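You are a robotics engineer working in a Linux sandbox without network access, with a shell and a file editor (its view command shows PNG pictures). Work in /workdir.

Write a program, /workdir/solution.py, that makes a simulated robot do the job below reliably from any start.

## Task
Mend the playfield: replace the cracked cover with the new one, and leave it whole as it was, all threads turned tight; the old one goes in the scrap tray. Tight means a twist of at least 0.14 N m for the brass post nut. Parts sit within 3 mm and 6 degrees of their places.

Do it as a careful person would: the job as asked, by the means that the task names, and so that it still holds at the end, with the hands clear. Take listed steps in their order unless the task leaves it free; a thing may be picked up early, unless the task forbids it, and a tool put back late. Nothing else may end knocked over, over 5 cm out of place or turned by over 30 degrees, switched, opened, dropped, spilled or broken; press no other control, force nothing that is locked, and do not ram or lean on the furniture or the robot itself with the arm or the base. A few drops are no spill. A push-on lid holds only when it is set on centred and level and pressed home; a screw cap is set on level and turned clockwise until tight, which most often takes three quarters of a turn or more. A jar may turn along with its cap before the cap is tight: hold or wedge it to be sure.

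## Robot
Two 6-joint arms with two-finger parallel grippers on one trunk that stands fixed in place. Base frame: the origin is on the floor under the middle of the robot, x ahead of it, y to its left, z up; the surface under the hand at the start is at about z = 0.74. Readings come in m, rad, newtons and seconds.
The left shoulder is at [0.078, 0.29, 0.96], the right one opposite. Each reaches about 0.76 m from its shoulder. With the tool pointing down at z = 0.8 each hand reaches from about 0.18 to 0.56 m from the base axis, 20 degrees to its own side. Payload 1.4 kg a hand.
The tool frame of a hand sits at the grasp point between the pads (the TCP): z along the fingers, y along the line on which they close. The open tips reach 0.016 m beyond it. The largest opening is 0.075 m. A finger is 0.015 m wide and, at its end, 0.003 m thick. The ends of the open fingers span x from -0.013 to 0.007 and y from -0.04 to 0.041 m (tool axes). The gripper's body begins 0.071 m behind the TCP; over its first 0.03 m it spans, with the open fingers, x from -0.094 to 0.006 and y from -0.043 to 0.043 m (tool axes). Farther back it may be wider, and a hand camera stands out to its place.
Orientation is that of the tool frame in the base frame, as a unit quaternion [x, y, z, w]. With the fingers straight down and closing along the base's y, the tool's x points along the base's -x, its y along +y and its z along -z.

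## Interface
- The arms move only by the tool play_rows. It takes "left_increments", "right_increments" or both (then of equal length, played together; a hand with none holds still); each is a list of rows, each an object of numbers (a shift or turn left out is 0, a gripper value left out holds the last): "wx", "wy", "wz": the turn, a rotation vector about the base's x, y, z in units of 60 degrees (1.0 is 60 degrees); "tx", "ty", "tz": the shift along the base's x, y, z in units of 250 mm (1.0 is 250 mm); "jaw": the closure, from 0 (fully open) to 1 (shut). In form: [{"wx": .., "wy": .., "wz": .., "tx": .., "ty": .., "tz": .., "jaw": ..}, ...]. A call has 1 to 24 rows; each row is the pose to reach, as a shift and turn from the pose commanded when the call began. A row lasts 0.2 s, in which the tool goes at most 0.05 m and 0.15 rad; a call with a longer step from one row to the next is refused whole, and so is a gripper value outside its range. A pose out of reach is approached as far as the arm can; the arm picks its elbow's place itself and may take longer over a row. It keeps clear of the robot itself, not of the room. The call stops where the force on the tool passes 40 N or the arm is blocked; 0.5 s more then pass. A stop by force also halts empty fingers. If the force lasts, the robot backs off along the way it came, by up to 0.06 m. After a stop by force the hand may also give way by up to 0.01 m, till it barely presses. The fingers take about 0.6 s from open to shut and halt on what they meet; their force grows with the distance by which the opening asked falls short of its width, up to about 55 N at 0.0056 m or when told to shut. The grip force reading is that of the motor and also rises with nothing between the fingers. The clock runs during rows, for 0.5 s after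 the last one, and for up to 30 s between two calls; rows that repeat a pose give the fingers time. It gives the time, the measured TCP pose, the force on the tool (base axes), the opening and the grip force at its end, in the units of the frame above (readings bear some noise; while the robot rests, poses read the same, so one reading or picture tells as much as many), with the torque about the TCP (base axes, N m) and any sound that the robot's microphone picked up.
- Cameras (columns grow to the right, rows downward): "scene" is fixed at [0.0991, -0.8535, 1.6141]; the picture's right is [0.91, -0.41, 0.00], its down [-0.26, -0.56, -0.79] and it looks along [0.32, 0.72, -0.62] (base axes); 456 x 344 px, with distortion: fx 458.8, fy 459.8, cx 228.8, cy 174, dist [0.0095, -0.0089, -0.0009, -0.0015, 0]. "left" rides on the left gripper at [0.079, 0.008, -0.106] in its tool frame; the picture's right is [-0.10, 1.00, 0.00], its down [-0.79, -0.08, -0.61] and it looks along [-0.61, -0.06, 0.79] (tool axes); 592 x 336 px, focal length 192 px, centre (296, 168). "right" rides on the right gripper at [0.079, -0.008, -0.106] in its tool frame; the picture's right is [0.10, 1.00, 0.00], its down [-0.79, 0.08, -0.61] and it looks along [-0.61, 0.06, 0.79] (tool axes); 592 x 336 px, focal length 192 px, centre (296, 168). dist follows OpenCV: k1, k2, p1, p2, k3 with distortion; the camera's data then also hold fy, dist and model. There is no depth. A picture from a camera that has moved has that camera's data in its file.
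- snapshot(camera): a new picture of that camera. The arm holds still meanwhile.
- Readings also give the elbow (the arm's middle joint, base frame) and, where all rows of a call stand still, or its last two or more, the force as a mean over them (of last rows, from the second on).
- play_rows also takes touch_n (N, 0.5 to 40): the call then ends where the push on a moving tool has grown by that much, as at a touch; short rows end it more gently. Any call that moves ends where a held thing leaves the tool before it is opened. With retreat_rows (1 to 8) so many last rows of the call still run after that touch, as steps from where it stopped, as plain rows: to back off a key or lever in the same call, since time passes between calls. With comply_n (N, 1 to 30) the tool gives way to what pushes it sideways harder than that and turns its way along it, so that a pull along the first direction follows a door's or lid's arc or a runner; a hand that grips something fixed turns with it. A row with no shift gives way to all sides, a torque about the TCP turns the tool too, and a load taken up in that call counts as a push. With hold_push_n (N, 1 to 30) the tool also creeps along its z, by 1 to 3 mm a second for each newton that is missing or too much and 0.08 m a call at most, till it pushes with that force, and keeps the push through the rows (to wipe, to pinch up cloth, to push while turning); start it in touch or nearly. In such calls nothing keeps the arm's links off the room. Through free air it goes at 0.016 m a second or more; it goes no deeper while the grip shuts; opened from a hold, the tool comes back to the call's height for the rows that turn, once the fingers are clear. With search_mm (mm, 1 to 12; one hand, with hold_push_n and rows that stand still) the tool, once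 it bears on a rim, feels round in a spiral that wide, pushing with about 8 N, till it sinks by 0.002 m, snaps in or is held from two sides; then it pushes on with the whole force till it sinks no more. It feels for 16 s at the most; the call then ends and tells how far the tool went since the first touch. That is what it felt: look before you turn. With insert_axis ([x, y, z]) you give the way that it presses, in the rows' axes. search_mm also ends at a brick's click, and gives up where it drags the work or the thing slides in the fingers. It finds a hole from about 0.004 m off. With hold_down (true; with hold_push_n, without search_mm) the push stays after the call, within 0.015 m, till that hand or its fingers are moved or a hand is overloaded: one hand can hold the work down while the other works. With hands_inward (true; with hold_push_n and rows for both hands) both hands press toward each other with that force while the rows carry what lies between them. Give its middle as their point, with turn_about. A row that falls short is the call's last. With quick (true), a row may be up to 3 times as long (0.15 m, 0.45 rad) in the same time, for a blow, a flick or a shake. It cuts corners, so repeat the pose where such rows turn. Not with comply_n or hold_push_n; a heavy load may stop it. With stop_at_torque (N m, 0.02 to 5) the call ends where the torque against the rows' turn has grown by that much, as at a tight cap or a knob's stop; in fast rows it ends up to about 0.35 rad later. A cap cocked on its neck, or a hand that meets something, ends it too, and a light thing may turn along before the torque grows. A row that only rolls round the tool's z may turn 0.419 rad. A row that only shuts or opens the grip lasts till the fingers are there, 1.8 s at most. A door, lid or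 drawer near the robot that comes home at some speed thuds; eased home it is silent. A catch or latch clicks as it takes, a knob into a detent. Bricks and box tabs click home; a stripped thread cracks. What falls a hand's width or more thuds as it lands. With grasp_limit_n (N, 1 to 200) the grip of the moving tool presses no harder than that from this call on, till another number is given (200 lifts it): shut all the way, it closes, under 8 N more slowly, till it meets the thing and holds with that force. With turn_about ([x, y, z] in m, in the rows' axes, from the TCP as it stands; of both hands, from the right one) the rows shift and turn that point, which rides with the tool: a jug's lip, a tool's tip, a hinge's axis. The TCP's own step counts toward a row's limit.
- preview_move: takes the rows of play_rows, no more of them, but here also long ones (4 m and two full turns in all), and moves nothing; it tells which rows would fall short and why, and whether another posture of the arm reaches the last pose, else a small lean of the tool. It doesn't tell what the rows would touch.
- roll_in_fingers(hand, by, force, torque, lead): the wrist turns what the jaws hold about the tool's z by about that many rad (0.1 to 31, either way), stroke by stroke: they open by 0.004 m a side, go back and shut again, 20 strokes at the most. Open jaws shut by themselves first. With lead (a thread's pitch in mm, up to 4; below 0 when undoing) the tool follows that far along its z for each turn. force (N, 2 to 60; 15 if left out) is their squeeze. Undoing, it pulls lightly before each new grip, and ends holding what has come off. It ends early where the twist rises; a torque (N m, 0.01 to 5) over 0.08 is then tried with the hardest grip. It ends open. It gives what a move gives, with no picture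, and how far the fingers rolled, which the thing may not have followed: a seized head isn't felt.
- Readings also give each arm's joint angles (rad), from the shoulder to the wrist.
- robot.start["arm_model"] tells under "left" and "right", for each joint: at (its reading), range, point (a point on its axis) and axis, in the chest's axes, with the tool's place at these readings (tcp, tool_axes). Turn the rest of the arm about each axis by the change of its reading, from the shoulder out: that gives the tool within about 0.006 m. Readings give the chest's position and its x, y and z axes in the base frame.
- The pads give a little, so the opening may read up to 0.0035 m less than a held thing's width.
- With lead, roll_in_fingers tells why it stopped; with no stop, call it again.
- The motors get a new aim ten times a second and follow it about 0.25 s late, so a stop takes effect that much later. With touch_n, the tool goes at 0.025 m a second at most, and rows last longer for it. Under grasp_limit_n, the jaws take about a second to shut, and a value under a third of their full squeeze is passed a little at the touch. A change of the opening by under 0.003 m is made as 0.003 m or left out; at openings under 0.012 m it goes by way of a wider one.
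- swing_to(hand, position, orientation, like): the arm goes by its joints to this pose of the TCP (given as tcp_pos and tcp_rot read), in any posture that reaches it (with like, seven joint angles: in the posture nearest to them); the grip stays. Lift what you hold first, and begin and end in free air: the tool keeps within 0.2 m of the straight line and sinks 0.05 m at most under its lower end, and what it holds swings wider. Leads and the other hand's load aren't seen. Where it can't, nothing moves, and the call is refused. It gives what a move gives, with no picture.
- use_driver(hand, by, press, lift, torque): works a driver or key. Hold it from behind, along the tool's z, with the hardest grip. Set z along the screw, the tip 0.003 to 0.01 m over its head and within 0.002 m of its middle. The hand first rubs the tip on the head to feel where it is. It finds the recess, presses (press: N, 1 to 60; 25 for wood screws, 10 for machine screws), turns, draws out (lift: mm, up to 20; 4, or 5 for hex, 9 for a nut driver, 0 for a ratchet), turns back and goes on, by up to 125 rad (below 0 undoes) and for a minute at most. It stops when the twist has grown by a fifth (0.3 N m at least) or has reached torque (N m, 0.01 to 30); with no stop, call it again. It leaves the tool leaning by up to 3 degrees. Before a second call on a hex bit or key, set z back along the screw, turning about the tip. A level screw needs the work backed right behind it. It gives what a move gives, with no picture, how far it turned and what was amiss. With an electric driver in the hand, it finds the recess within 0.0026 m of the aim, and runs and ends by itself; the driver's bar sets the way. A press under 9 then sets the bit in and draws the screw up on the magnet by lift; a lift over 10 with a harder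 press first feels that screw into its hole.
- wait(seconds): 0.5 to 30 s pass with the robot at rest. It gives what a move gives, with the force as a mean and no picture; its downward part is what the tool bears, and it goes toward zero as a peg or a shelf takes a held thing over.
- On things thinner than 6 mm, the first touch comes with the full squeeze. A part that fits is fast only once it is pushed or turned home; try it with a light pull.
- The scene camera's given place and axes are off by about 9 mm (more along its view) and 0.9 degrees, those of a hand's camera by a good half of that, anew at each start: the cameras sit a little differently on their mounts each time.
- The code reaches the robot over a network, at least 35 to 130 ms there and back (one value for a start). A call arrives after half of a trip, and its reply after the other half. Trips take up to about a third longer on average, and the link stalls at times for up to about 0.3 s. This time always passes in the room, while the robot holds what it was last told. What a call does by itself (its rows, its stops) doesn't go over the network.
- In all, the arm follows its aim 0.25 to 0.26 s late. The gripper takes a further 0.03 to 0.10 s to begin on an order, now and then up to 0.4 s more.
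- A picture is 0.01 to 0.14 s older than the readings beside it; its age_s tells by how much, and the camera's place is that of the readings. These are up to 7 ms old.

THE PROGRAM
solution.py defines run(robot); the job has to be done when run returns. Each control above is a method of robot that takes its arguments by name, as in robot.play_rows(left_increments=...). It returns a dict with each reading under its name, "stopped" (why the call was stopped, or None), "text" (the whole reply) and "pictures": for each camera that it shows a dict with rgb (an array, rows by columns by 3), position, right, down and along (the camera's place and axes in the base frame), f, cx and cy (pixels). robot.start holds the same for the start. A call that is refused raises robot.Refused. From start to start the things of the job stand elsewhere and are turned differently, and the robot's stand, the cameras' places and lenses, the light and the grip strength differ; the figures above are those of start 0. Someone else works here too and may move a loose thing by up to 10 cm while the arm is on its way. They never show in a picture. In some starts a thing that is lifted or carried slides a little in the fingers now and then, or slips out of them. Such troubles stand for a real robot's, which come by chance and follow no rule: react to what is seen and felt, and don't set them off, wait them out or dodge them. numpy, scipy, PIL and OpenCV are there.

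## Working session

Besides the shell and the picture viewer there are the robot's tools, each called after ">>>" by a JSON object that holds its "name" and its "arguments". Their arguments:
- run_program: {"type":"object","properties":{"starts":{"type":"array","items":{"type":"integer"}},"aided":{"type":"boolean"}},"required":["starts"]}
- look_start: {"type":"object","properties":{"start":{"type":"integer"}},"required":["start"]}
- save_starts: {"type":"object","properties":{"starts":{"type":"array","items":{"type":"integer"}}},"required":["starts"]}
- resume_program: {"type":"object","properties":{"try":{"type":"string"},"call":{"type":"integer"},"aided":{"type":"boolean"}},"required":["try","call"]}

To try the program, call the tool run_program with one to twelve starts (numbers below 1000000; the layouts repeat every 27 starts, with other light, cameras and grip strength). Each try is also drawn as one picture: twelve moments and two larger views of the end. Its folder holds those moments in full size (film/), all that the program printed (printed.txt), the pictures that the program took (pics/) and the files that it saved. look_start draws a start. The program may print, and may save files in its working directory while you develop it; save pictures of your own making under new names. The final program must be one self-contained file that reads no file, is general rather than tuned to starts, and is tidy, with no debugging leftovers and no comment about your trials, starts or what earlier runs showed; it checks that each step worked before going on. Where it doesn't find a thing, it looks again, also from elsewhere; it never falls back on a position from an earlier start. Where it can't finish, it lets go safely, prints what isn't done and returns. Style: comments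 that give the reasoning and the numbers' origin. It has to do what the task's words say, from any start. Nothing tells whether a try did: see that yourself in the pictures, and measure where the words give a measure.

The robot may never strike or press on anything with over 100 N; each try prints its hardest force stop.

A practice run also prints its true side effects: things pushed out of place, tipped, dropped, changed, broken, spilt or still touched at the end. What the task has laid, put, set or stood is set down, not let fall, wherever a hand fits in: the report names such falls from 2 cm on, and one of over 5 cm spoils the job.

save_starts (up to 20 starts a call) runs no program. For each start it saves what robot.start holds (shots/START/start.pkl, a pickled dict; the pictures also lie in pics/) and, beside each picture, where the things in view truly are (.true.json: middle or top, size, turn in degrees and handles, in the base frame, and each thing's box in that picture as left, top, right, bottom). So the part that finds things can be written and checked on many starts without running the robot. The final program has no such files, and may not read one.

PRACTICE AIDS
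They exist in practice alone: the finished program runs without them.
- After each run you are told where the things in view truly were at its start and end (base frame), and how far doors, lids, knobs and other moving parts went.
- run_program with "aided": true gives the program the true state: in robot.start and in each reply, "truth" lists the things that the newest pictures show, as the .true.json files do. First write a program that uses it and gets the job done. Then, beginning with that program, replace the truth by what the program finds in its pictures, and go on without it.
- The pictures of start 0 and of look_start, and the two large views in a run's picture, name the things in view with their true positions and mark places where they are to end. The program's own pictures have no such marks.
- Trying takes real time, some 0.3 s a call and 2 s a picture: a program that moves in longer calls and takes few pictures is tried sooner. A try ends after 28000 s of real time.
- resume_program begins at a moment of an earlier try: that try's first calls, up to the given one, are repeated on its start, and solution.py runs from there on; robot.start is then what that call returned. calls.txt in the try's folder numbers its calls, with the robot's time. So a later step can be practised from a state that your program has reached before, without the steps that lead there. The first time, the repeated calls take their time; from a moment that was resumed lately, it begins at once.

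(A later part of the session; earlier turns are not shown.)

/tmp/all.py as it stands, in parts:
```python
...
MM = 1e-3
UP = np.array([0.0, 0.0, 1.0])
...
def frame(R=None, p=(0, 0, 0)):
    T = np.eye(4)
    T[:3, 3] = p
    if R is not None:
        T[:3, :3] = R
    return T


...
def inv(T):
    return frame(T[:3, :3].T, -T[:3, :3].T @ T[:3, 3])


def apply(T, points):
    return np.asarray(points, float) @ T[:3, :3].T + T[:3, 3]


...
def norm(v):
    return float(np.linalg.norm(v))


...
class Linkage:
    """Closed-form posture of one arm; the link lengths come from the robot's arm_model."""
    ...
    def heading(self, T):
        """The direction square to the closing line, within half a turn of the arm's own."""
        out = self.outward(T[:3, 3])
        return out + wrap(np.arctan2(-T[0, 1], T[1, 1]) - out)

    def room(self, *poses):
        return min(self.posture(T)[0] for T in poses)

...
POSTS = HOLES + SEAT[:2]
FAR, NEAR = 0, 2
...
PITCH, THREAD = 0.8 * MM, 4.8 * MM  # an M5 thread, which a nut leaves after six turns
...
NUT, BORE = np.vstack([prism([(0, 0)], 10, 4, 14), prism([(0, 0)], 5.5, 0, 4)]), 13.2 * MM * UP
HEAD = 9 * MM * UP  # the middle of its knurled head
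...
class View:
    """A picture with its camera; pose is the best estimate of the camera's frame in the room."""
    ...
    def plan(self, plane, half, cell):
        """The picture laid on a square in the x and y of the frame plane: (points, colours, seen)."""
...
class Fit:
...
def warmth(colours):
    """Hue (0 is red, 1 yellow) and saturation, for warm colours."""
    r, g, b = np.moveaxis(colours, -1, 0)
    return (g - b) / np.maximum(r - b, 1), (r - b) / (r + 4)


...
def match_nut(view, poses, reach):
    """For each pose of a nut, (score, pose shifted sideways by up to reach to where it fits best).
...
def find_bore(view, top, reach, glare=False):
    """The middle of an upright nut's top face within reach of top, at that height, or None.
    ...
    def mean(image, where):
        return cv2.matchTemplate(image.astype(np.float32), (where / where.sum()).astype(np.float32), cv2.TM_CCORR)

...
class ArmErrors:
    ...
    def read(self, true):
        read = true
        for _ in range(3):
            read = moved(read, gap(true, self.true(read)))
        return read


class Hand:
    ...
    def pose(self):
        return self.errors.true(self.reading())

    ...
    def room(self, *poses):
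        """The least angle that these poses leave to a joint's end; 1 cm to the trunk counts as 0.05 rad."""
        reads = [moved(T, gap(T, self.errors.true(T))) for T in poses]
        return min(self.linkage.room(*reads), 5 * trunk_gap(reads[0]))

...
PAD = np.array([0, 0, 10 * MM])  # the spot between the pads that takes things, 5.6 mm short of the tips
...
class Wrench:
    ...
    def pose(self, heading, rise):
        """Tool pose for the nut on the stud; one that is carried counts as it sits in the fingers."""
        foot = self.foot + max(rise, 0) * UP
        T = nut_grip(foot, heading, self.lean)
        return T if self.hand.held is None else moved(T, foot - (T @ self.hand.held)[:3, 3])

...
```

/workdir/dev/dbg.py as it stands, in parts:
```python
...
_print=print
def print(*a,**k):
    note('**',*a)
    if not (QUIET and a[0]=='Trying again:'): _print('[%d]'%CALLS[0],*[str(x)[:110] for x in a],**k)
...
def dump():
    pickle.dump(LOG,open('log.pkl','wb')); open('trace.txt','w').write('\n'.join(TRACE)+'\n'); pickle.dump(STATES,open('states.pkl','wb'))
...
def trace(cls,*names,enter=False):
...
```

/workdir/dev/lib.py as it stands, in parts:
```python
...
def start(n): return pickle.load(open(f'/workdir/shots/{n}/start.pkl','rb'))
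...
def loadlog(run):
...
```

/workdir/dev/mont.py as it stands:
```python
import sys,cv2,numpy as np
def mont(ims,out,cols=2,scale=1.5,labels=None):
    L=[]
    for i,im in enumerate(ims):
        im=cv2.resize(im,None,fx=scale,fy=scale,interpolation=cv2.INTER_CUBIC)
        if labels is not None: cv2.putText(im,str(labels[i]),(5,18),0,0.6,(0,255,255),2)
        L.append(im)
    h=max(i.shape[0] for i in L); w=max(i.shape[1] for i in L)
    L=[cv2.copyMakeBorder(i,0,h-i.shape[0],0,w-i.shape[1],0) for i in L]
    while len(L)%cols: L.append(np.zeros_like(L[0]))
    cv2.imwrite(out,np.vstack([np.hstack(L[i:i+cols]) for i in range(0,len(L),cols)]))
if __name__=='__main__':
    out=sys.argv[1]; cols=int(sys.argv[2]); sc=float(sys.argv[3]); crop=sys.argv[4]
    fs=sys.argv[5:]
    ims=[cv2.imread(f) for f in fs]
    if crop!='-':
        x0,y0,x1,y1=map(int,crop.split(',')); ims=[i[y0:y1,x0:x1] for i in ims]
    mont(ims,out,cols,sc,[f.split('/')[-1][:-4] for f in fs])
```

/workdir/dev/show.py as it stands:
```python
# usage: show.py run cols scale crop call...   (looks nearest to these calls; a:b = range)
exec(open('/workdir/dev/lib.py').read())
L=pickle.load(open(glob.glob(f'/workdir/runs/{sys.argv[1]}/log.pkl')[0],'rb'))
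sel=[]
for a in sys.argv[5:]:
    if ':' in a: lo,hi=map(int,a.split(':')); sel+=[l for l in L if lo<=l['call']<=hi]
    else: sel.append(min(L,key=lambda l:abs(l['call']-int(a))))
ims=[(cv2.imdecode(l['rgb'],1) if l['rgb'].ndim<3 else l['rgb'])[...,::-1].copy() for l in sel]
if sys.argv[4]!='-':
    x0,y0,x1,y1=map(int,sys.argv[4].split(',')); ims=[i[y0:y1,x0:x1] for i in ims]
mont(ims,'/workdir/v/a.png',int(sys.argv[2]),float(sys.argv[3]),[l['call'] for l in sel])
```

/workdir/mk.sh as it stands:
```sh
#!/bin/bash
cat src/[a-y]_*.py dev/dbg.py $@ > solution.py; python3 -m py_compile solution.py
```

View /workdir/runs/026_start298/film.png

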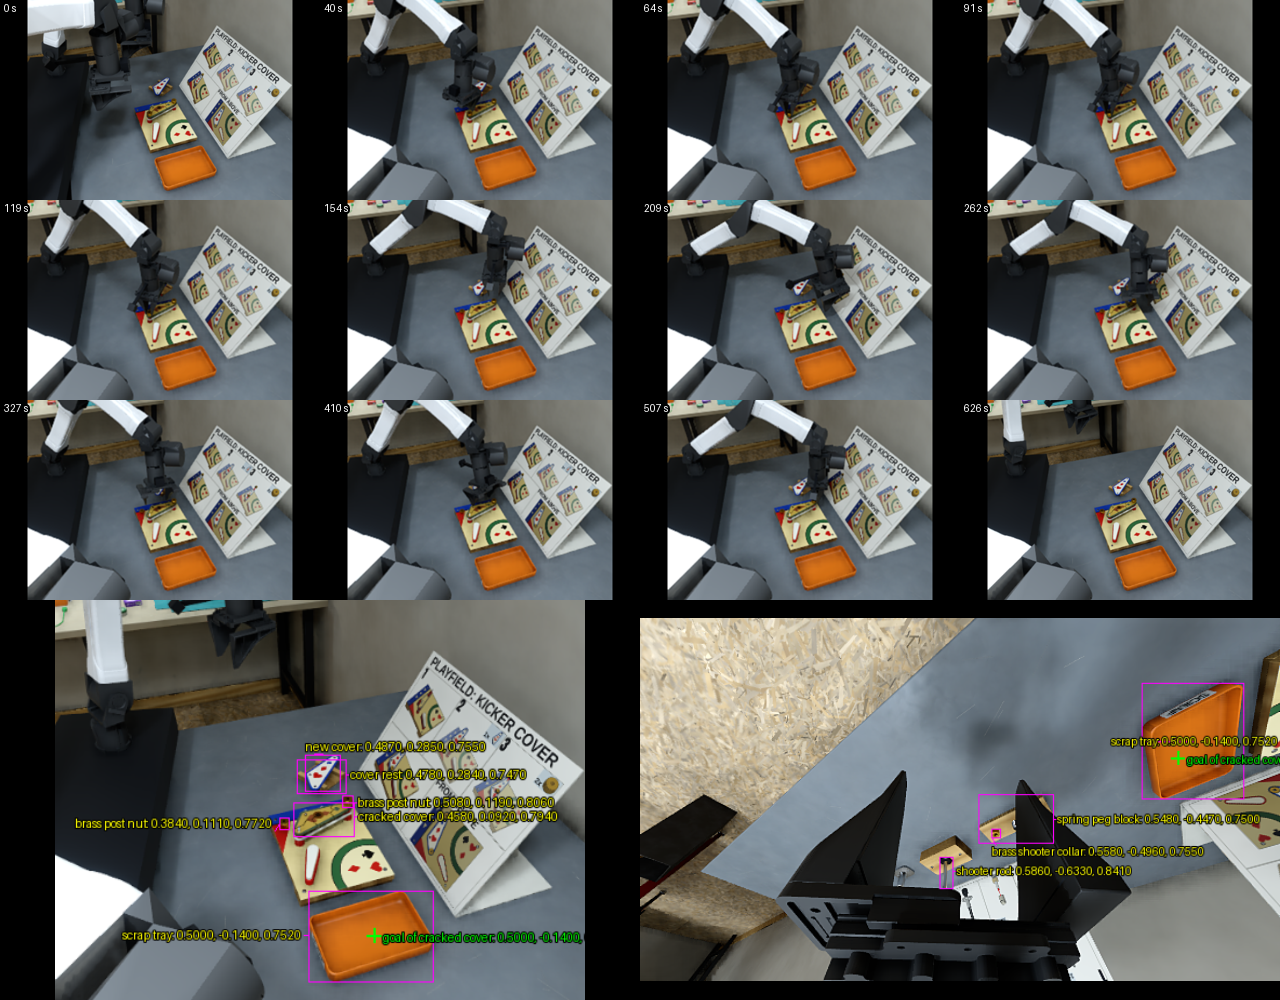

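```bash
cd /workdir && cut -c1-200 runs/026_start298/trace.txt | awk -F'[][ ]' '$2<=60 || $2>=229' | head -50;  python3 dev/show.py 026_start298 3 0.85 - 55 57 59 96 98 100 102 108 114 116 118 229; python3 - <<'E'
import pickle,numpy as np
np.set_printoptions(precision=1,suppress=True,linewidth=170)
L=pickle.load(open('runs/026_start298/log.pkl','rb'))
for l in L:
    if 50<=l['call']<=60 or 94<=l['call']<=119 or 214<l['call']<230: print(l['call'],l['side'],l['n'],(np.linalg.inv(l['field'])@l['tool'])[:3,3]*1e3, (l['tool'][:3,3]-l['read'][:3,3])*1e3, l['read'][:3,2]*100,l['w'])
E
```

```text
[0 t0] >> survey
[0 t0]    calibrate True [-4.2 -0.1 -0. ]
[0 t0]    calibrate True [-2.1 -0.6  3.4]
[0 t0] >> find_parts
[3 t9]    tray (array([199.,  -0., -24.]), 179)
[6 t16] >> take_nut_off 2
[6 t16]    wrench [  10.  -134.7   65.3]
[12 t40]    look_over -0.5mm
[14 t42]    approach [-0.5 -0.5 -1.8]
[47 t141]    pulls 11 [1.1, 1.0, 1.2, 10.8] 1.200
[50 t148]    lower [-72. -66.  -2.] tilt 0
[52 t150]    park_nut [-72. -66.   0.] tilt 0 lean 10
[53 t150] >> take_nut_off 0
[53 t150]    wrench [  10. -122.   78.]
[59 t162]    look_over None
[229 t437]    approach [-2.1 -0.5  5.9] [-2.  -0.6  5.7] [-1.9 -0.7  5.5] [ 1.1 -1.7  2.9] [-0.1  0.4 -1.3]
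[233 t449] ** Trying again: the fingers lost the nut on its stud
[235 t451] >> take_nut_off 0
[235 t451]    wrench [  10. -122.   78.]
[241 t460]    look_over 0.7mm
[251 t466]    approach [-1.4 -0.3  6. ] [-1.4 -0.4  5.8] [-1.4 -0.5  5.4] [ 1.  -1.4  2.7] [-0.3 -0.8  0.1]
[255 t478] ** Trying again: the fingers lost the nut on its stud
[257 t480] >> take_nut_off 0
[257 t480]    wrench [  10. -122.   78.]
[263 t489]    look_over 1.2mm
[271 t494]    approach [-1.5 -0.3  6.4] [-1.5 -0.3  6.4] [-0.2 -0.8  5.5] [ 0.2 -1.   0.9]
[275 t507] ** Trying again: the fingers lost the nut on its stud
[277 t509] >> take_nut_off 0
[277 t509]    wrench [  10. -122.   78.]
[283 t518]    look_over 1.5mm
[293 t524]    approach [-1.4 -0.5  7.1] [-1.4 -0.5  7.1] [-0.7 -0.9  3.7] [-0.1 -0.9  2. ] [-0.  -0.2  0.8]
[297 t536] ** Trying again: the fingers lost the nut on its stud
[299 t538] >> take_nut_off 0
[299 t538]    wrench [  10. -122.   78.]
[305 t547]    look_over 2.0mm
[313 t552]    approach [-1.3 -0.4  7.8] [-1.2 -0.4  7.6] [-0.2 -0.8  3.5] [-0.8 -0.6  0.5]
[317 t564] ** Trying again: the fingers lost the nut on its stud
[319 t566] >> take_nut_off 0
[319 t566]    wrench [  10. -122.   78.]
[325 t575]    look_over 2.5mm
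[333 t580]    approach [-1.3 -0.8  8.1] [-1.4 -0.8  8. ] [ 0.7 -1.5  4. ] [-1.  -0.9 -1. ]
[337 t592] ** Trying again: the fingers lost the nut on its stud
[339 t595] >> take_nut_off 0
[339 t595]    wrench [  10. -122.   78.]
[345 t604]    look_over 2.8mm
[353 t608]    approach [-1.4 -0.9  8.6] [-1.2 -1.   8.3] [-0.6 -1.2  2.5] [-0.1 -0.3  0.9]
[357 t621] ** Trying again: the fingers lost the nut on its stud
[357 t621] ** Not done: take off the far nut, scrap the old cover, fit the new cover, put on the far nut, put on the near nut
53 left 260 [-73.3 -67.1  50.6] [-8.1  6.1 -0.5] [ 16.6 -13.8 -97.7] 0.0338
55 left 176 [-51.4  58.7  83.3] [-10.2   3.9  -1.8] [  6.6  12.7 -99. ] 0.0338
57 left 337 [-57.7  59.   79.3] [-7.7  6.8 -2.3] [ 18.3 -10.5 -97.8] 0.0338
59 left 228 [-55.1  62.   80.3] [-7.2  3.5 -1.7] [ -6.8 -18.6 -98. ] 0.0338
96 left 192 [-63.4  41.3  76.9] [-10.3   3.6  -2.7] [  5.6  13.4 -98.9] 0.034
98 left 345 [-67.8  42.   77.5] [-8.1  6.8 -2. ] [ 18.6 -10.1 -97.7] 0.034
100 left 251 [-66.1  45.5  77.6] [-7.5  2.9 -1.6] [ -6.  -19.2 -98. ] 0.034
102 left 235 [-66.9  44.6  62.5] [-7.   2.9  1.4] [ -5.7 -19.3 -98. ] 0.0338
104 left 243 [-66.2  45.1  63. ] [-7.4  2.8  3.1] [-10.1 -17.3 -98. ] 0.0334
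106 left 242 [-65.6  45.5  63.5] [-7.3  2.6  7.4] [-13.1 -16.  -97.8] 0.0333
108 left 245 [-65.4  45.7  63.5] [-5.9  1.7 11.1] [-13.9 -16.  -97.7] 0.0329
114 left 171 [-50.6  60.4  70.3] [-10.2   5.3  -2.8] [  6.1  12.5 -99. ] 0.034
116 left 330 [-54.5  58.4  68.7] [-7.8  6.8 -2.6] [ 18.6 -10.5 -97.7] 0.034
118 left 229 [-54.7  63.1  68.3] [-7.5  3.2 -1.7] [ -6.9 -19.8 -97.8] 0.034
215 left 166 [-50.5  61.5  72.8] [-10.1   4.8  -2. ] [  6.5  13.9 -98.8] 0.0348
217 left 331 [-55.5  60.   69.8] [-7.7  7.3 -2.7] [ 18.9  -9.9 -97.7] 0.0348
219 left 231 [-54.8  62.7  67.6] [-7.2  3.3 -1.8] [ -7.1 -19.7 -97.8] 0.0348
221 left 213 [-54.3  63.4  47.1] [-7.3  3.8 -0.7] [ -6.9 -19.8 -97.8] 0.0348
223 left 214 [-54.4  63.3  47.4] [-6.7  4.8 -1.2] [ -6.6 -20.  -97.8] 0.0348
225 left 211 [-54.5  63.2  47.5] [-6.7  4.9 -2.2] [ -6.6 -20.  -97.8] 0.0348
227 left 208 [-56.2  60.5  50.1] [-6.6  5.5 -2.3] [ -7.1 -19.7 -97.8] 0.0348
229 left 217 [-53.9  61.2  54.4] [-6.5  5.5 -2. ] [ -6.9 -19.9 -97.8] 0.0348
```

View /workdir/v/a.png

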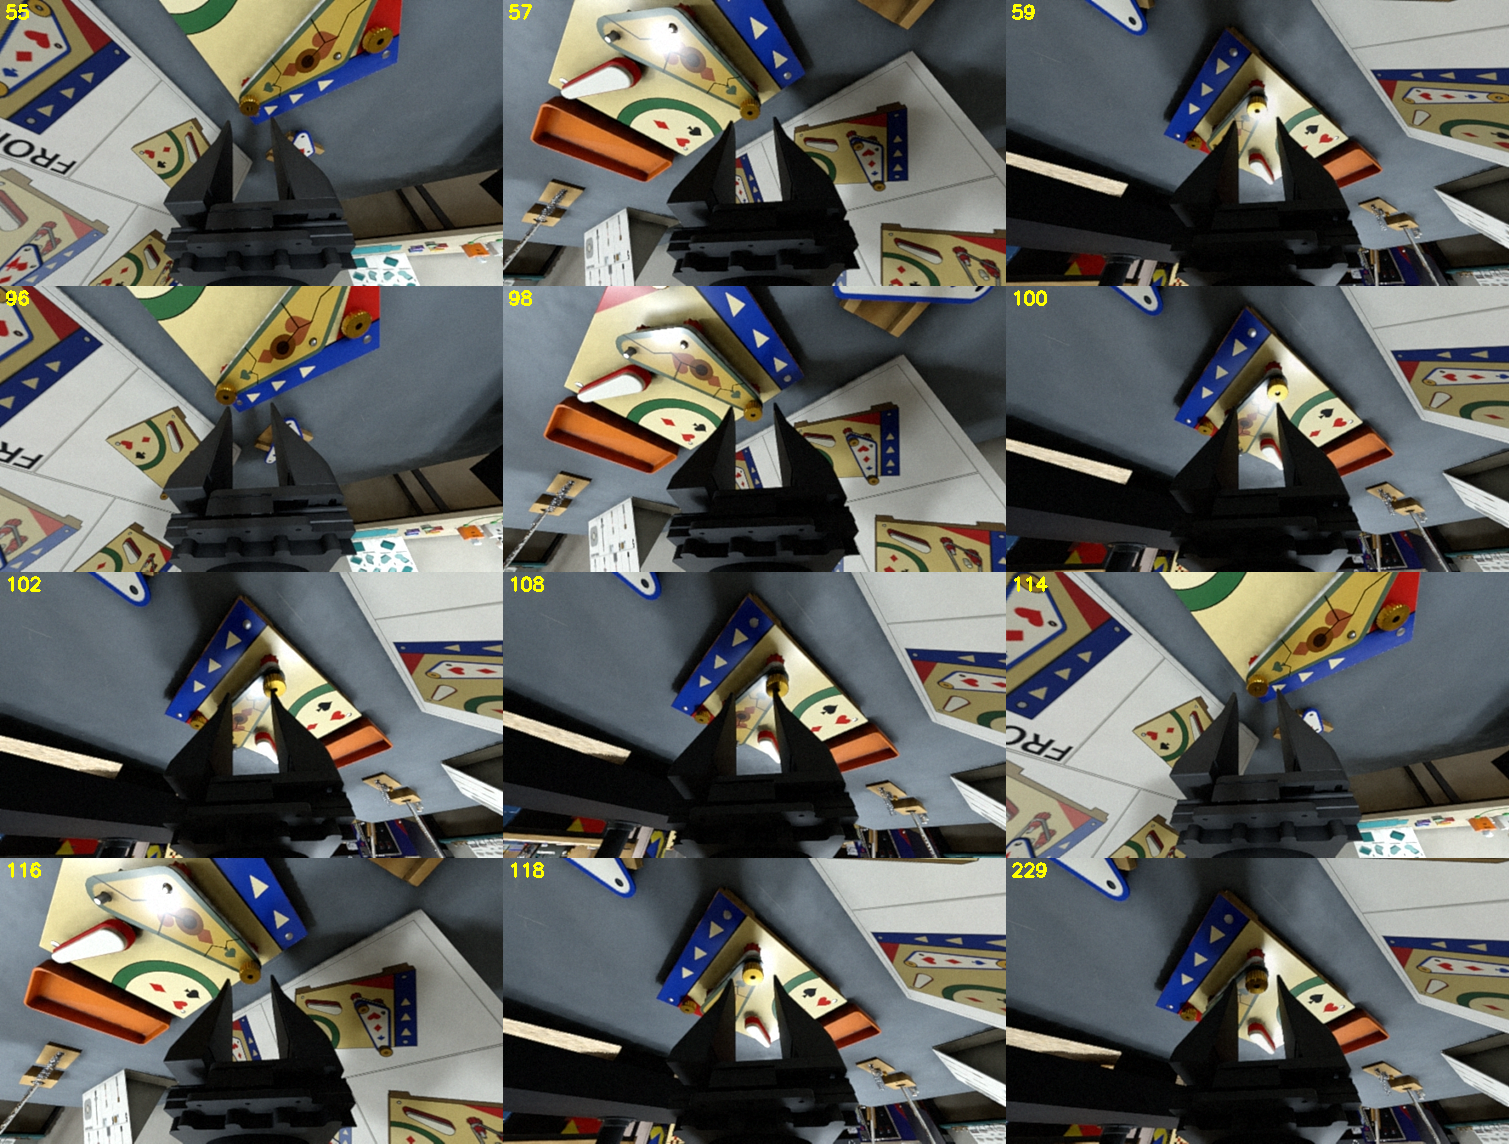

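```bash
cd /workdir && cat dev/lib.py; cat > dev/t20.py <<'E'
exec(open('/workdir/dev/lib.py').read())
L=loadlog(sys.argv[1]); ims=[]
for l in L:
    if l['call'] in map(int,sys.argv[2:]):
        v=l['view']; foot=apply(l['field'],np.r_[POSTS[FAR],32]*MM); top=foot+BORE+THREAD/2*UP
        for g in (False,True):
            b=find_bore(v,top,8*MM,glare=g)
            if b is None: print(l['call'],g,None); continue
            ray=b-v.pose[:3,3]; miss=b+ray*((foot-b)[:2]@ray[:2])/(ray[:2]@ray[:2])-foot-BORE; print(l['call'],g,miss/MM)
        p,c,s=v.plan(frame(None,top),.016,.25*MM); c=c.copy(); c[~s]*=.5; ims.append(c.astype(np.uint8))
mont(ims,'/workdir/v/a.png',6,2,sys.argv[2:])
E
python3 dev/t20.py 026_start298 55 57 59 114 116 118; grep -h "out of reach" runs/*/trace.txt | sed 's/^[^!]*!! //' | sed 's/[0-9]\+/N/g' | cut -c1-260 | sort | uniq -c | sort -rn | head
```

```text
import glob,pickle,json,sys
import numpy as np
exec(''.join(open(f).read() for f in sorted(glob.glob('/workdir/src/[a-y]_*.py'))))
np.set_printoptions(precision=1, suppress=True, linewidth=170)
sys.path.insert(0,'/workdir/dev')
from mont import mont
def start(n): return pickle.load(open(f'/workdir/shots/{n}/start.pkl','rb'))
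def truth(n):
    out={}
    for c in ('scene','left','right'):
        for t in json.load(open(f'/workdir/shots/{n}/pics/000_{c}.true.json'))['things']:
            if 'centre' in t: out.setdefault(t['name'],t)
    return out
def tpose(t,z): return level([*t['centre'][:2],z],np.radians(t['yaw']))
def tfield(n): return tpose(truth(n)['cracked cover'],.796)@frame(None,-SEAT*MM)
def loadlog(run):
    L=pickle.load(open(f'/workdir/runs/{run}/log.pkl','rb')); n=int(run.split('start')[1].split('_')[0])
    F=tfield(n%27)
    if F is None:
        t=[t for t in L[0]['truth'] if t['name']=='cracked cover'][0]; F=tpose(t,.796)@frame(None,-SEAT*MM)
    for l in L:
        if l['rgb'].ndim<3: l['rgb']=cv2.imdecode(l['rgb'],1)
        v=View.__new__(View); v.rgb=l['rgb'].astype(np.float32); v.pose=l['pose']; v.tool=l['tool']; v.read=l['read']
        pic=l.get('cam') or start(n)['pictures'][l['side']]
        v.focal=np.array([pic['f'],pic.get('fy',pic['f'])]); v.centre=np.array([pic['cx'],pic['cy']])-.5
        v.hidden=np.zeros(v.rgb.shape[:2],np.uint8); l['view']=v.without(v.tool,gripper_solids(l['w']))
        l['W']=W=l['field']@inv(F)
        l['nuts']=[(apply(W,t['centre']),t['tilt'],t['yaw']) for t in l['truth'] or [] if t['name']=='brass post nut']
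    return L
55 False None
55 True None
57 False [0.1 0.2 0.3]
57 True [0.1 0.2 0.3]
59 False None
59 True [ 0.4 -0.3 -0.8]
114 False None
114 True None
116 False [0.1 0.2 0.3]
116 True [0.1 0.2 0.3]
118 False None
118 True [ 0.3 -0.2 -0.8]
     48 play_rows ["left hand out of reach, approached as far as the arm can: row N (row N: the arm would meet the robot's body; short by N."]
     41 play_rows ['right hand out of reach, approached as far as the arm can: row N (row N: joint N at its end (N is at the shoulder); shor']
     29 play_rows ['left hand out of reach, approached as far as the arm can: row N (row N: joint N at its end (N is at the shoulder); short']
      7 play_rows ["left hand out of reach, approached as far as the arm can: row N (row N: the arm can't take that pose from this posture; "]
      3 play_rows ['left hand out of reach, approached as far as the arm can: row N (row N: joint N at its end (N is at the shoulder); sho']
      2 play_rows ['right hand out of reach, approached as far as the arm can: row N (row N: the arm would meet the other arm; short by N.N']
      1 play_rows ['right hand out of reach, approached as far as the arm can: row N (row N: the arm would meet the other arm; short by N.']
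      1 play_rows ["right hand out of reach, approached as far as the arm can: row N (row N: the arm can't take that pose from this posture;"]
      1 play_rows ["left hand out of reach, approached as far as the arm can: row N (row N: the arm would meet the robot's body; short by "]
      1 play_rows ["left hand out of reach, approached as far as the arm can: row N (row N: the arm can't take that pose from this posture"]
```

View /workdir/v/a.png

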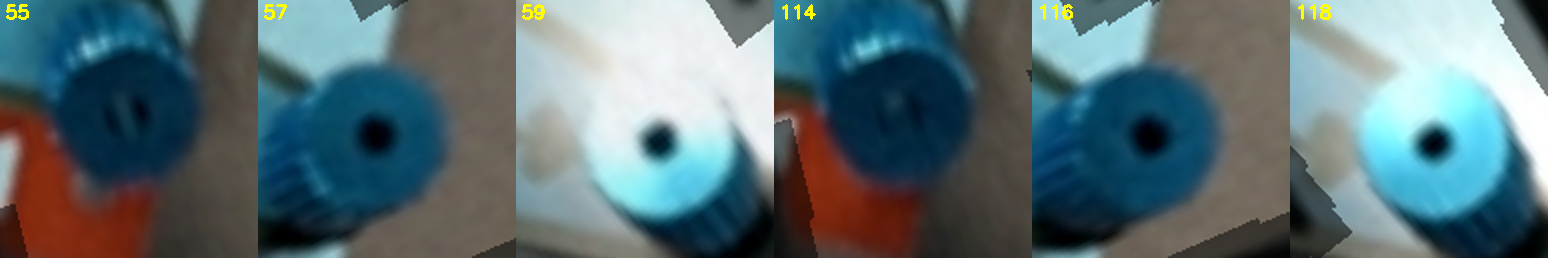

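```bash
cd /workdir && python3 - <<'E'
exec(open('/workdir/dev/lib.py').read())
L=loadlog('026_start298')
for l in L:
    if l['call'] in (55,57,59,114):
        v=l['view']; foot=apply(l['field'],np.r_[POSTS[FAR],32]*MM); top=foot+BORE
        p,c,s=v.plan(frame(None,top),.010,1*MM)
        print(l['call'],l['n']); print(c[10,:,0].round()); print((warmth(c)[1][10]*100).round()); print(c[:,10,0].round()); print((warmth(c)[1][:,10]*100).round())
E
```

```text
55 176
[58. 66. 63. 62. 60. 59. 63. 60. 38. 53. 71. 55. 26. 44. 68. 67. 66. 68. 65. 65. 64.]
[-0. 53. 87. 93. 93. 93. 87. 84. 90. 84. 70. 79. 86. 90. 80. 88. 91. 87. 82. 59. 22.]
[146. 124.  74.  57.  59.  61.  62.  64.  68.  72.  71.  71.  62.  59.  61.  63.  64.  67.  63.  57.  39.]
[  77.   77.   91.   92.   89.   87.   82.   76.   67.   64.   70.   75.   82.   90.   93.   93.   90.   76.   42.  -17. -116.]
57 337
[111. 112. 103.  98.  98.  98. 100.  91.  57.  22.   5.  11.  30.  74.  99. 101. 101. 103. 101. 104. 101.]
[93. 89. 90. 91. 90. 89. 85. 83. 88. 85. 57. 73. 87. 85. 83. 90. 90. 81. 66. 39. 11.]
[193. 142. 113. 112. 113. 115. 111.  90.  46.  11.   5.   9.  43.  81.  94.  91.  93.  97.  95.  83.  62.]
[29. 46. 74. 85. 88. 86. 84. 86. 91. 73. 57. 69. 90. 87. 89. 95. 94. 90. 86. 79. 54.]
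59 228
[177. 215. 240. 243. 243. 245. 244. 237. 193. 105.  45.  41.  77. 171. 233. 246. 245. 242. 244. 244. 192.]
[ 4. 10. 12.  9.  7.  6.  7.  9. 17. 39. 87. 88. 66. 36. 25. 22. 23. 24. 24. 24. 29.]
[246. 246. 244. 245. 244. 244. 247. 228. 163.  91.  45.  51. 122. 210. 242. 246. 245. 242. 238. 208. 129.]
[ 2.  2.  2.  2.  2.  3.  5.  8. 17. 41. 87. 79. 56. 41. 41. 44. 48. 52. 51. 53. 66.]
114 171
[71. 69. 59. 61. 60. 59. 60. 55. 52. 63. 58. 51. 40. 49. 58. 59. 60. 62. 59. 61. 66.]
[-26.  40.  82.  88.  89.  89.  91.  89.  90.  81.  85.  88.  91.  89.  91.  94.  92.  89.  85.  54.  16.]
[168. 164.  97.  56.  53.  56.  60.  64.  72.  68.  58.  56.  59.  61.  63.  63.  65.  68.  68.  60.  38.]
[ 75.  68.  79.  93.  93.  91.  85.  78.  69.  72.  85.  91.  88.  90.  93.  94.  91.  81.  57.  10. -78.]
```

```bash
cd /workdir && ls runs | sed 's/_start.*//' | uniq -c | tr '\n' ' '; cat > dev/t21.py <<'E'
exec(open('/workdir/dev/lib.py').read())
import re,os
D=[]
for d in sorted(glob.glob('/workdir/runs/0[12][0-9]_*/trace.txt')):
    run=d.split('/')[-2]
    if int(run[:3])<15 or run[:3] in('025',): continue
    T=open(d).read().split('\n'); calls=[(int(m[1]),m[2]) for t in T for m in [re.match(r'\[(\d+) t\d+\] +look_over (\S+)',t)] if m]
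    if not calls: continue
    try: L=loadlog(run)
    except Exception as e: print(run,repr(e)[:60]); continue
    for c,res in calls:
        ls=[l for l in L if l['call']<=c][-3:]
        p=apply(inv(ls[1]['field'])@ls[1]['tool'],PAD)[:2]/MM; post=min((FAR,NEAR),key=lambda k:norm(POSTS[k]-p))
        foot=apply(ls[0]['field'],np.r_[POSTS[post],32]*MM)
        tr=[n for l in ls for n in l['nuts'] if norm(n[0][:2]-foot[:2])<.005 and n[0][2]>.79]
        D.append(dict(run=run,call=c,res=res,post=post,foot=foot,true=(np.median([n[0][2] for n in tr])-.803 if tr else None),aided=any(l['truth'] for l in ls),tag=ls[0]['tag'],
            views=[(cv2.imencode('.png',l['view'].rgb.astype(np.uint8))[1],cv2.imencode('.png',l['view'].hidden)[1],l['view'].pose,l['view'].focal,l['view'].centre) for l in ls]))
pickle.dump(D,open('/workdir/dev/lookovers.pkl','wb'))
print(len(D),sum(d['true'] is not None for d in D),[(d['run'],d['call'],d['res'],d['true']) for d in D if (d['res']=='None')!=(d['true'] is None)])
E
time python3 dev/t21.py
```

```text
      1 002       1 004       1 005       1 006       1 007       1 008       1 009       1 010       6 011       1 012       2 013       3 014      12 015       2 016       6 017       6 018       6 019       2 021       8 022       1 023       1 024       1 025      12 026 341 143 [('018_start200', 98, '1.6mm', None), ('018_start200', 278, '13.6mm', None), ('018_start200', 291, '0.5mm', None), ('018_start202', 585, '0.6mm', None), ('018_start202', 806, '-2.3mm', None), ('018_start219', 70, '-3.7mm', None), ('018_start219', 433, '-3.6mm', None), ('018_start223', 70, '-4.0mm', None), ('018_start223', 139, '-4.2mm', None), ('026_start298', 59, 'None', np.float64(0.0)), ('026_start298', 118, 'None', np.float64(0.0))]
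real	0m40.438s
user	0m35.668s
sys	0m4.097s
```

```bash
cd /workdir && cat > dev/t22.py <<'E'
exec(open('/workdir/dev/lib.py').read())
D=pickle.load(open('/workdir/dev/lookovers.pkl','rb'))
def mk(t):
    v=View.__new__(View); v.rgb=cv2.imdecode(t[0],1).astype(np.float32); v.hidden=cv2.imdecode(t[1],0); v.pose,v.focal,v.centre=t[2:]; return v
def miss(v,p,foot,off):
    ray=p-v.pose[:3,3]; m=p+ray*((foot-p)[:2]@ray[:2])/(ray[:2]@ray[:2])-foot-off; return norm(m[:2])/MM,m[2]/MM
if __name__=='__main__':
  for d in D:
    foot=d['foot']; R=[]
    for t in d['views']:
        v=mk(t); r=[]
        for g in (False,True):
            b=find_bore(v,foot+BORE+THREAD/2*UP,8*MM,glare=g); r+=list(miss(v,b,foot,BORE)) if b is not None else [99,99]
        s,p=match_nut(v,[frame(None,foot+THREAD/2*UP)],3*MM)[0]
        R.append(r+[s,*miss(v,apply(p,HEAD),foot,HEAD)])
    d['R']=np.array(R); del d['views']
  pickle.dump(D,open('/workdir/dev/lookR.pkl','wb'))
E
time python3 dev/t22.py; cat > dev/t23.py <<'E'
import pickle,numpy as np
np.set_printoptions(precision=1, suppress=True, linewidth=170)
D=pickle.load(open('/workdir/dev/lookR.pkl','rb'))
P=np.array([d['R'] for d in D if d['true'] is not None]); N=np.array([d['R'] for d in D if d['true'] is None]); tr=np.array([d['true'] for d in D if d['true'] is not None])*1e3
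q=[0,2,10,50,90,98,100]
for name,X in (('pos',P),('neg',N)):
    print(name,len(X),'strict',np.bincount((X[...,0]<2.5).sum(1),minlength=4),'glare',np.bincount((X[...,2]<2.5).sum(1),minlength=4))
    print(' score each',np.percentile(X[...,4],q),'mean',np.percentile(X[...,4].mean(1),q),'median',np.percentile(np.median(X[...,4],1),q))
print('rise err bore',np.percentile((P[...,3]-tr[:,None])[P[...,2]<2.5],q),'sil',np.percentile(np.median(P[...,6],1)-tr,q))
for d in D:
    if d['true'] is None and (d['R'][:,4].mean()>60 or (d['R'][:,2]<2.5).sum()>1): print('N',d['run'],d['call'],d['tag'][:4],d['R'][:,4],d['R'][:,3])
    if d['true'] is not None and d['R'][:,4].mean()<220: print('P',d['run'],d['call'],d['tag'][:4],d['R'][:,4],d['R'][:,3])
E
python3 dev/t23.py | head -70
```

```text
pos 143 strict [  0   3  38 102] glare [  0   0   8 135]
 score each [ 41.3 245.3 308.8 400.7 492.7 551.5 589.4] mean [290.5 315.5 357.7 390.3 448.1 494.5 529. ] median [314.8 326.5 347.7 400.7 473.8 550.4 555.7]
neg 198 strict [181  16   1   0] glare [141  49   8   0]
 score each [-364.4 -349.2 -322.6 -220.4   74.5  107.2  141. ] mean [-324.4 -313.1 -264.1 -168.1  -20.8   -3.5    1.8] median [-357.  -334.7 -282.3 -226.8  -14.9   28.1   45.5]
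rise err bore [-1.7 -1.1 -0.6  0.1  0.7  5.   6.2] sil [-3.  -2.4 -2.2 -1.1 -0.5  0.2  0.5]
N 018_start202 806 take [ 105.2 -169.1 -329.8] [-5.2  0.6 99. ]
N 018_start219 70 take [  96.6 -137.1   14.2] [-3.7 -1.9 -9.1]
N 018_start219 433 take [  77.1 -120.7   27.9] [-3.6 -1.7 -9.1]
N 019_start219 70 take [  98.2 -135.9  -17.1] [10.4 -9.1 -9.4]
N 019_start219 308 take [  86.4 -123.8   19.2] [ 9.1 -8.6 -9.4]
N 019_start219 413 take [  78.9 -107.1   15.5] [  8.9 -10.4 -10. ]
N 019_start219 461 take [ 63.4 -91.   32.8] [99.  -8.2 -9.7]
N 026_start304 248 put_ [-160.5 -240.8 -224.5] [-10.4  99.   -5.3]
real	0m21.189s
user	0m21.020s
sys	0m0.161s
```

```bash
cd /workdir && cat > dev/e15.py <<'E'
def run(robot):
    _print(robot.start['text'][:900])
    def rd(r): return np.r_[np.array(r['left_tcp_pos'])*1e3], r['left_joint angles']
    _print(rd(robot.start))
    r=robot.play_rows(left_increments=[{}]*3); _print([l[:400] for l in r['text'].split('\n') if not l.startswith(('left_','right_','time','chest'))],rd(r))
    r=robot.play_rows(left_increments=[dict(tx=-.04)]*3); _print([l[:400] for l in r['text'].split('\n') if not l.startswith(('left_','right_','time','chest'))],rd(r))
    r=robot.play_rows(left_increments=[dict(tx=-.04)]*3); _print([l[:400] for l in r['text'].split('\n') if not l.startswith(('left_','right_','time','chest'))],rd(r))
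E
./mk.sh dev/e15.py; python3 - <<'E'
exec(open('/workdir/dev/lib.py').read())
L=loadlog('026_start298'); lk=Linkage(start(1),'left')
for l in L:
    if l['call'] in (85,87,89,96): print(l['call'],l['read'][:3,3]*1e3,l['read'][:3,2]*100,np.degrees(lk.heading(l['read'])),lk.room(l['read']))
print(lk.limits*100)
E
```

```text
85 [531.8  93.1 826.5] [  9.5 -28.7 -95.3] -73.951273039479 0.38980362850583544
87 [530.   87.8 824.4] [ 27.8  -7.3 -95.8] -6.176180262464789 0.4571964981339954
89 [531.2  86.8 827.1] [ 27.8  -0.2 -96.1] 10.686715334227552 0.4188056616423574
96 [489.1 124.8 843.6] [  5.6  13.4 -98.9] 78.65957271371605 0.33843616982943914
[[-258.3  301.9]
 [-153.6  205.9]
 [   3.5  305.4]
 [-153.6  153.6]
 [   3.5  310.7]
 [-205.9  205.9]]
```

>>> {"name": "resume_program", "arguments": {"try": "026_start298", "call": 93, "aided": true}}

```text
start 298: the program ran to its end; ended at 223 s after 3 calls; force stops 0; side effects: none; picture: runs/027_start298/film.png
truly, at the start (base frame, m): new cover middle [0.487, 0.285, 0.755], turned -48.0 degrees; brass post nut middle [0.508, 0.119, 0.803], turned -78.0 degrees; brass post nut middle [0.409, 0.062, 0.803], turned -78.0 degrees; cracked cover middle [0.459, 0.091, 0.794], turned -78.0 degrees; scrap top [0.5, -0.14, 0.744], turned -78.0 degrees; cover rest middle [0.478, 0.284, 0.747], turned -48.0 degrees; scrap tray middle [0.5, -0.14, 0.752], turned -78.0 degrees; playfield leaflet middle [0.698, 0.104, 0.873], turned -78.0 degrees
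truly, at the end (base frame, m): new cover middle [0.487, 0.285, 0.755], turned -48.0 degrees; brass post nut middle [0.508, 0.119, 0.803], turned -78.0 degrees; brass post nut middle [0.384, 0.111, 0.772], turned -143.0 degrees; cracked cover middle [0.459, 0.091, 0.794], turned -78.0 degrees; scrap top [0.5, -0.14, 0.744], turned -78.0 degrees; playfield leaflet middle [0.698, 0.104, 0.873], turned -78.0 degrees; cover rest middle [0.478, 0.284, 0.747], turned -48.0 degrees; scrap tray middle [0.5, -0.14, 0.752], turned -78.0 degrees; long shooter spring middle [0.538, -0.398, 0.784], turned -78.0 degrees; short barrel spring middle [0.548, -0.447, 0.759], turned -78.0 degrees; spring peg block middle [0.548, -0.447, 0.75], turned -78.0 degrees; brass shooter collar middle [0.558, -0.496, 0.755], turned -78.0 degrees; shooter rod middle [0.586, -0.633, 0.841], turned -78.0 degrees
time: 219.2
left_tcp_pos: [0.5322, 0.0932, 0.8494]
left_tcp_rot: [0.368, 0.926, -0.026, 0.079]
left_wrist_force: [-0.3, 0.2, 0.2]
left_mean force: [0.66, -0.12, -0.68]
left_torque: [-0.04, 0.01, -0.01]
left_width: 0.0469
left_grip_force: 0.1
left_joint angles: [0.426, 1.269, 0.0, 0.321, 1.391, 1.527, -0.326]
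left_elbow: [0.3081, 0.1872, 1.0381]
left hand out of reach, approached as far as the arm can: row 1 (row 1: the arm can't take that pose from this posture; short by 0.0 m and 0.087 rad)
right_tcp_pos: [0.2823, -0.4558, 0.972]
right_tcp_rot: [0.249, 0.968, -0.002, -0.019]
right_wrist_force: [-0.4, -0.4, 0.3]
right_mean force: [0.06, 0.12, -0.34]
right_torque: [0.04, -0.02, 0.01]
right_width: 0.075
right_grip_force: 0.0
right_joint angles: [-0.586, 0.197, 0.0, 1.646, 1.333, 1.587, -0.086]
right_elbow: [0.1199, -0.3401, 1.2191]
left joints allow a turn about the tool's z of: [1.745, 0.
(array([532.2,  93.2, 849.4]), [0.426, 1.269, 0.0, 0.321, 1.391, 1.527, -0.326])
["left joints allow a turn about the tool's z of: [1.745, 0.0]"] (array([532.2,  93.2, 849.5]), [0.426, 1.269, 0.0, 0.321, 1.391, 1.527, -0.326])
["left joints allow a turn about the tool's z of: [1.745, -2.443]"] (array([499.2, 102.9, 843.5]), [0.436, 0.977, 0.0, 0.913, 1.117, 1.529, -0.321])
["left joints allow a turn about the tool's z of: [1.745, -2.443]"] (array([493.1, 101.3, 847.3]), [0.443, 0.918, 0.0, 1.009, 1.058, 1.529, -0.314])
```

```bash
cd /workdir && cut -c1-170 runs/026_start310/trace.txt | awk -F'[][ ]' '$2>=160 && $2<=205' | head -40; echo; cut -c1-170 runs/026_start305/trace.txt | awk -F'[][ ]' '$2>=125 && $2<=152'; grep -c '!!' runs/026_*/trace.txt | tr '\n' ' '; grep -h "drag" runs/026_*/trace.txt | awk '{printf "%s/%s ",$4,substr($6,4,2)}'
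```

```text
[160 t365] >> scrap_old_cover
[162 t367]    tray (array([199.,   0., -24.]), 0)
[164 t368] >> fit_new_cover
[173 t408]    approach [  0.8  -1.7 -43. ] [ -1.   -0.1 -13.3] [ 2.  -0.4  0.8]
[176 t412]    held True [-4.9 -9.1 10. ] [ 126.5 -107.3  -22. ]
[176 t412]    take_cover left lean 19 held [-4.9 -9.1 10. ] w 0.045
[178 t417]    held True [-4.9 -9.1 10. ] [ 126.5 -107.3  -22. ]
[180 t418]    held True [-4.9 -9.1 10. ] [ 126.5 -107.4  -22. ]
[182 t419]    held True [-4.9 -9.1 10. ] [ 126.5 -107.3  -22. ]
[184 t420]    held True [-4.8 -9.1 10. ] [ 126.5 -107.3  -22. ]
[184 t420]    approach [ 0.2 -3.2 -1.3] [-2.1 -0.3 -2.5] [ 1.4 -0.9  1.7] [-0.5  0.7 -1.8]
[186 t422]    held True [-4.3 -9.1 10.6] [ 122.7 -104.6  -28.8]
[186 t422] ** Trying again: the new cover does not go over the studs
[187 t424] >> fit_new_cover
[189 t426]    held True [-4.4 -9.1 10.7] [ 122.7 -104.7  -28.8]
[191 t427]    held True [-4.4 -9.1 10.7] [ 122.7 -104.7  -28.8]
[191 t427]    approach [ 1.4 -0.3 -0.5] [ 0.3 -0.5  0.7]
[193 t429]    held True [-4.3 -9.1 10.8] [ 122.3 -104.3  -29.6]
[195 t431] >> fit_new_cover
[197 t433] >> put_nut_on 0
[197 t433]    wrench [ 35. -90.  30.]
[203 t457]    look_over None
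[205 t460]    find_nut [-96.  45.   0.] tilt 0
[205 t460]    ready_nut True

[125 t311]    lower [207.  -6. -10.] tilt 0
[127 t313] >> scrap_old_cover
[129 t316]    tray (array([201.,   2., -24.]), 0)
[131 t318] >> fit_new_cover
[139 t368]    approach
[139 t368] ** Trying again: a cover is not where it was
[141 t370] >> fit_new_cover
[149 t391]   (no anchor)
[149 t391]    approach [ -0.6  -1.  -39.7] [ -0.1  -1.  -14. ] [-0.2 -0.2  0.3]
[152 t395]    held True [-4.2 -8.9  7.4] [ 131.4 -112.7  -11.4]
[152 t395]    take_cover left lean 10 held [-4.2 -8.9  7.4] w 0.044
runs/026_start297/trace.txt:0 runs/026_start298/trace.txt:5 runs/026_start300/trace.txt:0 runs/026_start303/trace.txt:0 runs/026_start304/trace.txt:0 runs/026_start305/trace.txt:0 runs/026_start307/trace.txt:0 runs/026_start308/trace.txt:1 runs/026_start309/trace.txt:0 runs/026_start310/trace.txt:0 runs/026_start313/trace.txt:0 runs/026_start321/trace.txt:0 0.068/34 0.263/19 0.297/18 0.040/34 0.227/18 0.315/19 0.047/34 0.207/19 0.255/19 0.043/34 0.190/19 0.255/19 0.055/34 0.243/19 0.308/19 0.067/34 0.282/19 0.040/34 0.228/19 0.230/19 0.050/34 0.220/19 0.250/18 0.072/34 0.203/19 0.322/18 0.058/34 0.243/19 0.308/18 0.050/34 0.207/19 0.267/19 0.047/34 0.173/18 0.285/18 0.042/34 0.283/19 0.052/34 0.248/19 0.048/34 0.190/19 0.287/19 0.035/34 0.210/19 0.282/19 0.072/34 0.258/19 0.282/18 0.053/34 0.272/19 0.050/34 0.257/19 0.043/34 0.222/19 0.300/18 0.047/34 0.218/19 0.228/18 0.288/19 0.025/34 0.222/19 
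```

```bash
cd /workdir && python3 dev/show.py 026_start305 3 0.85 - 131:152; grep '!!' runs/026_start308/trace.txt | cut -c1-200; python3 - <<'E'
exec(open('/workdir/dev/lib.py').read())
L=loadlog('026_start305')
for l in L:
    if 131<=l['call']<=152 or l['call']<8:
        t=[t for t in l['truth'] or [] if t['name']=='new cover']
        print(l['call'],l['n'],l['seen'].get('new',np.eye(4))[:3,3]*1e3, t and apply(l['W'],t[0]['centre'])*1e3, t and t[0]['yaw'])
E
```

```text
[203 t530] !! play_rows ["left hand out of reach, approached as far as the arm can: row 12 (row 12: the arm can't take that pose from this posture"]
3 145 [0. 0. 0.] [323.3 298.1 755. ] -89.0
6 310 [0. 0. 0.] [323.3 298.1 755. ] -89.0
131 127 [322.8 297.8 755.6] [323.3 298.1 755. ] -89.0
135 97 [322.8 297.8 755.6] [323.3 298.1 755. ] -89.0
139 106 [303.5 287.3 769.4] [323.3 298.1 755. ] -89.0
143 340 [303.5 287.3 769.4] [323.3 298.1 755. ] -89.0
145 124 [323.7 298.8 755. ] [323.3 298.1 755. ] -89.0
147 74 [324.9 297.1 754.2] [323.3 298.1 755. ] -89.0
149 0 [325.4 297.  754.2] [323.3 298.1 755. ] -89.0
152 91 [324.4 297.4 755.4] [321.3 296.1 773. ] -89.0
```

View /workdir/v/a.png

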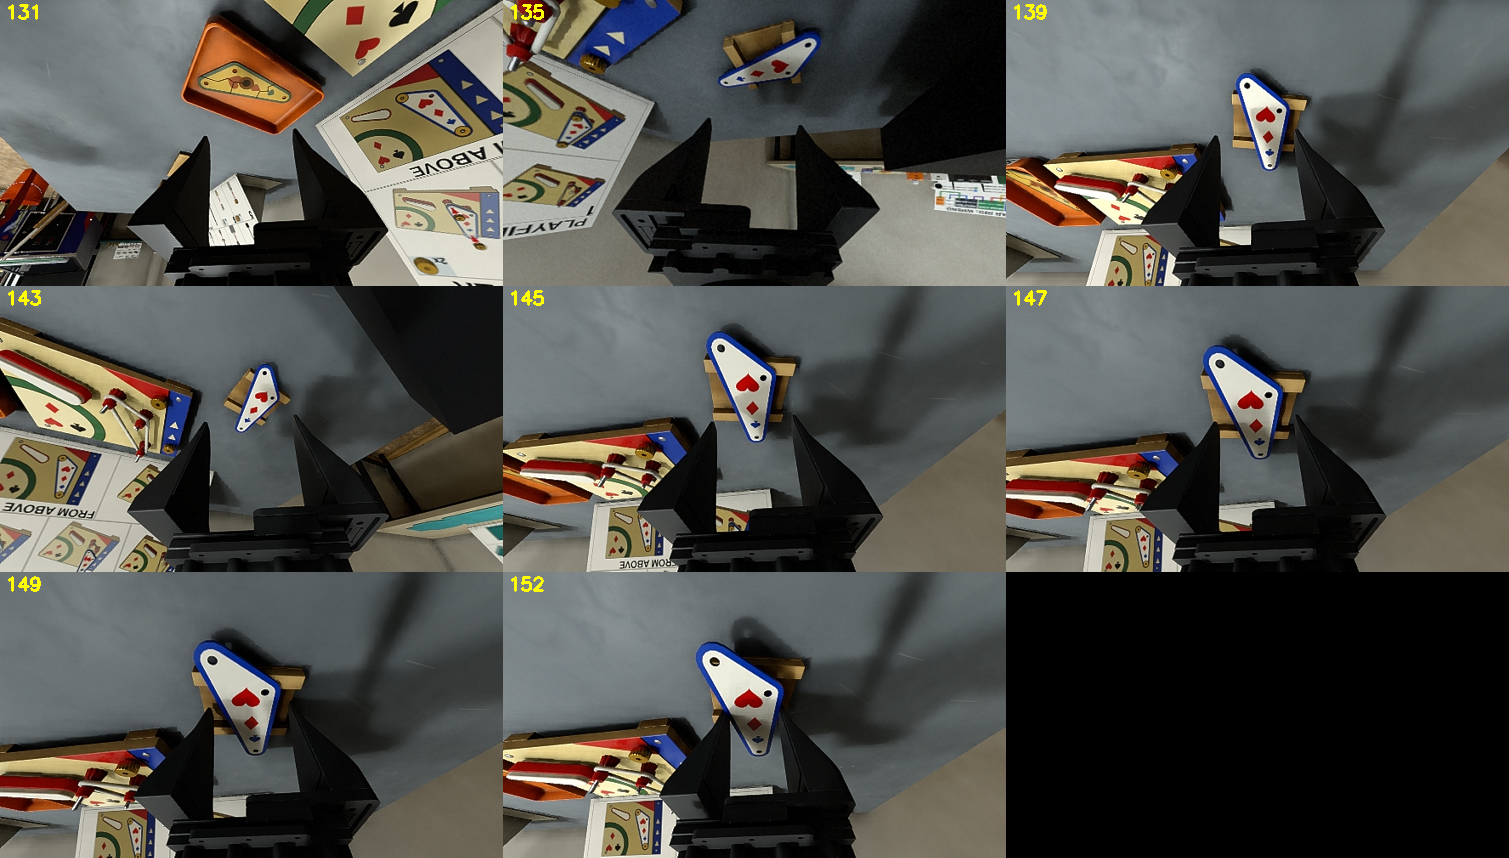

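```bash
cd /workdir && cut -c1-150 runs/026_start308/trace.txt | awk -F'[][ ]' '$2>=185 && $2<=236'; sed -n '198,207p' runs/026_start308/calls.txt | tr '\n' ';'; python3 - <<'E'
import sys; sys.path.insert(0,'/workdir/dev')
from mont import mont
import cv2,glob
ims=[cv2.imread(sorted(glob.glob(f'/workdir/runs/026_start{n}/film/11_*'))[0]) for n in (303,304,308,309)]
print(ims[0].shape)
mont([i[...,::-1].copy() for i in ims],'/workdir/v/a.png',4,0.85,['303','304','308','309'])
E
```

```text
[203 t530] !! play_rows ["left hand out of reach, approached as far as the arm can: row 12 (row 12: the arm can't take that pose from this posture"]
[209 t541]    look_over 0.5mm
[215 t545]    approach [-1.9  0.7 -3.8] [-0.2 -0.2  2. ] [ 0.2 -0.4  0.6]
[222 t553]    drag 0.042 w 0.034
[231 t564]    drag 0.283 w 0.019
[233 t566] >> put_nut_on 2
[233 t566]    wrench [  10.  -139.7   60.3]
198 509.9 s play_rows;199 514.2 s play_rows;200 518.2 s play_rows;201 522.4 s play_rows;202 526.5 s play_rows;203 529.5 s play_rows;204 533.7 s play_rows;205 533.8 s snapshot;206 537.4 s play_rows;207 537.5 s snapshot;(400, 640, 3)
```

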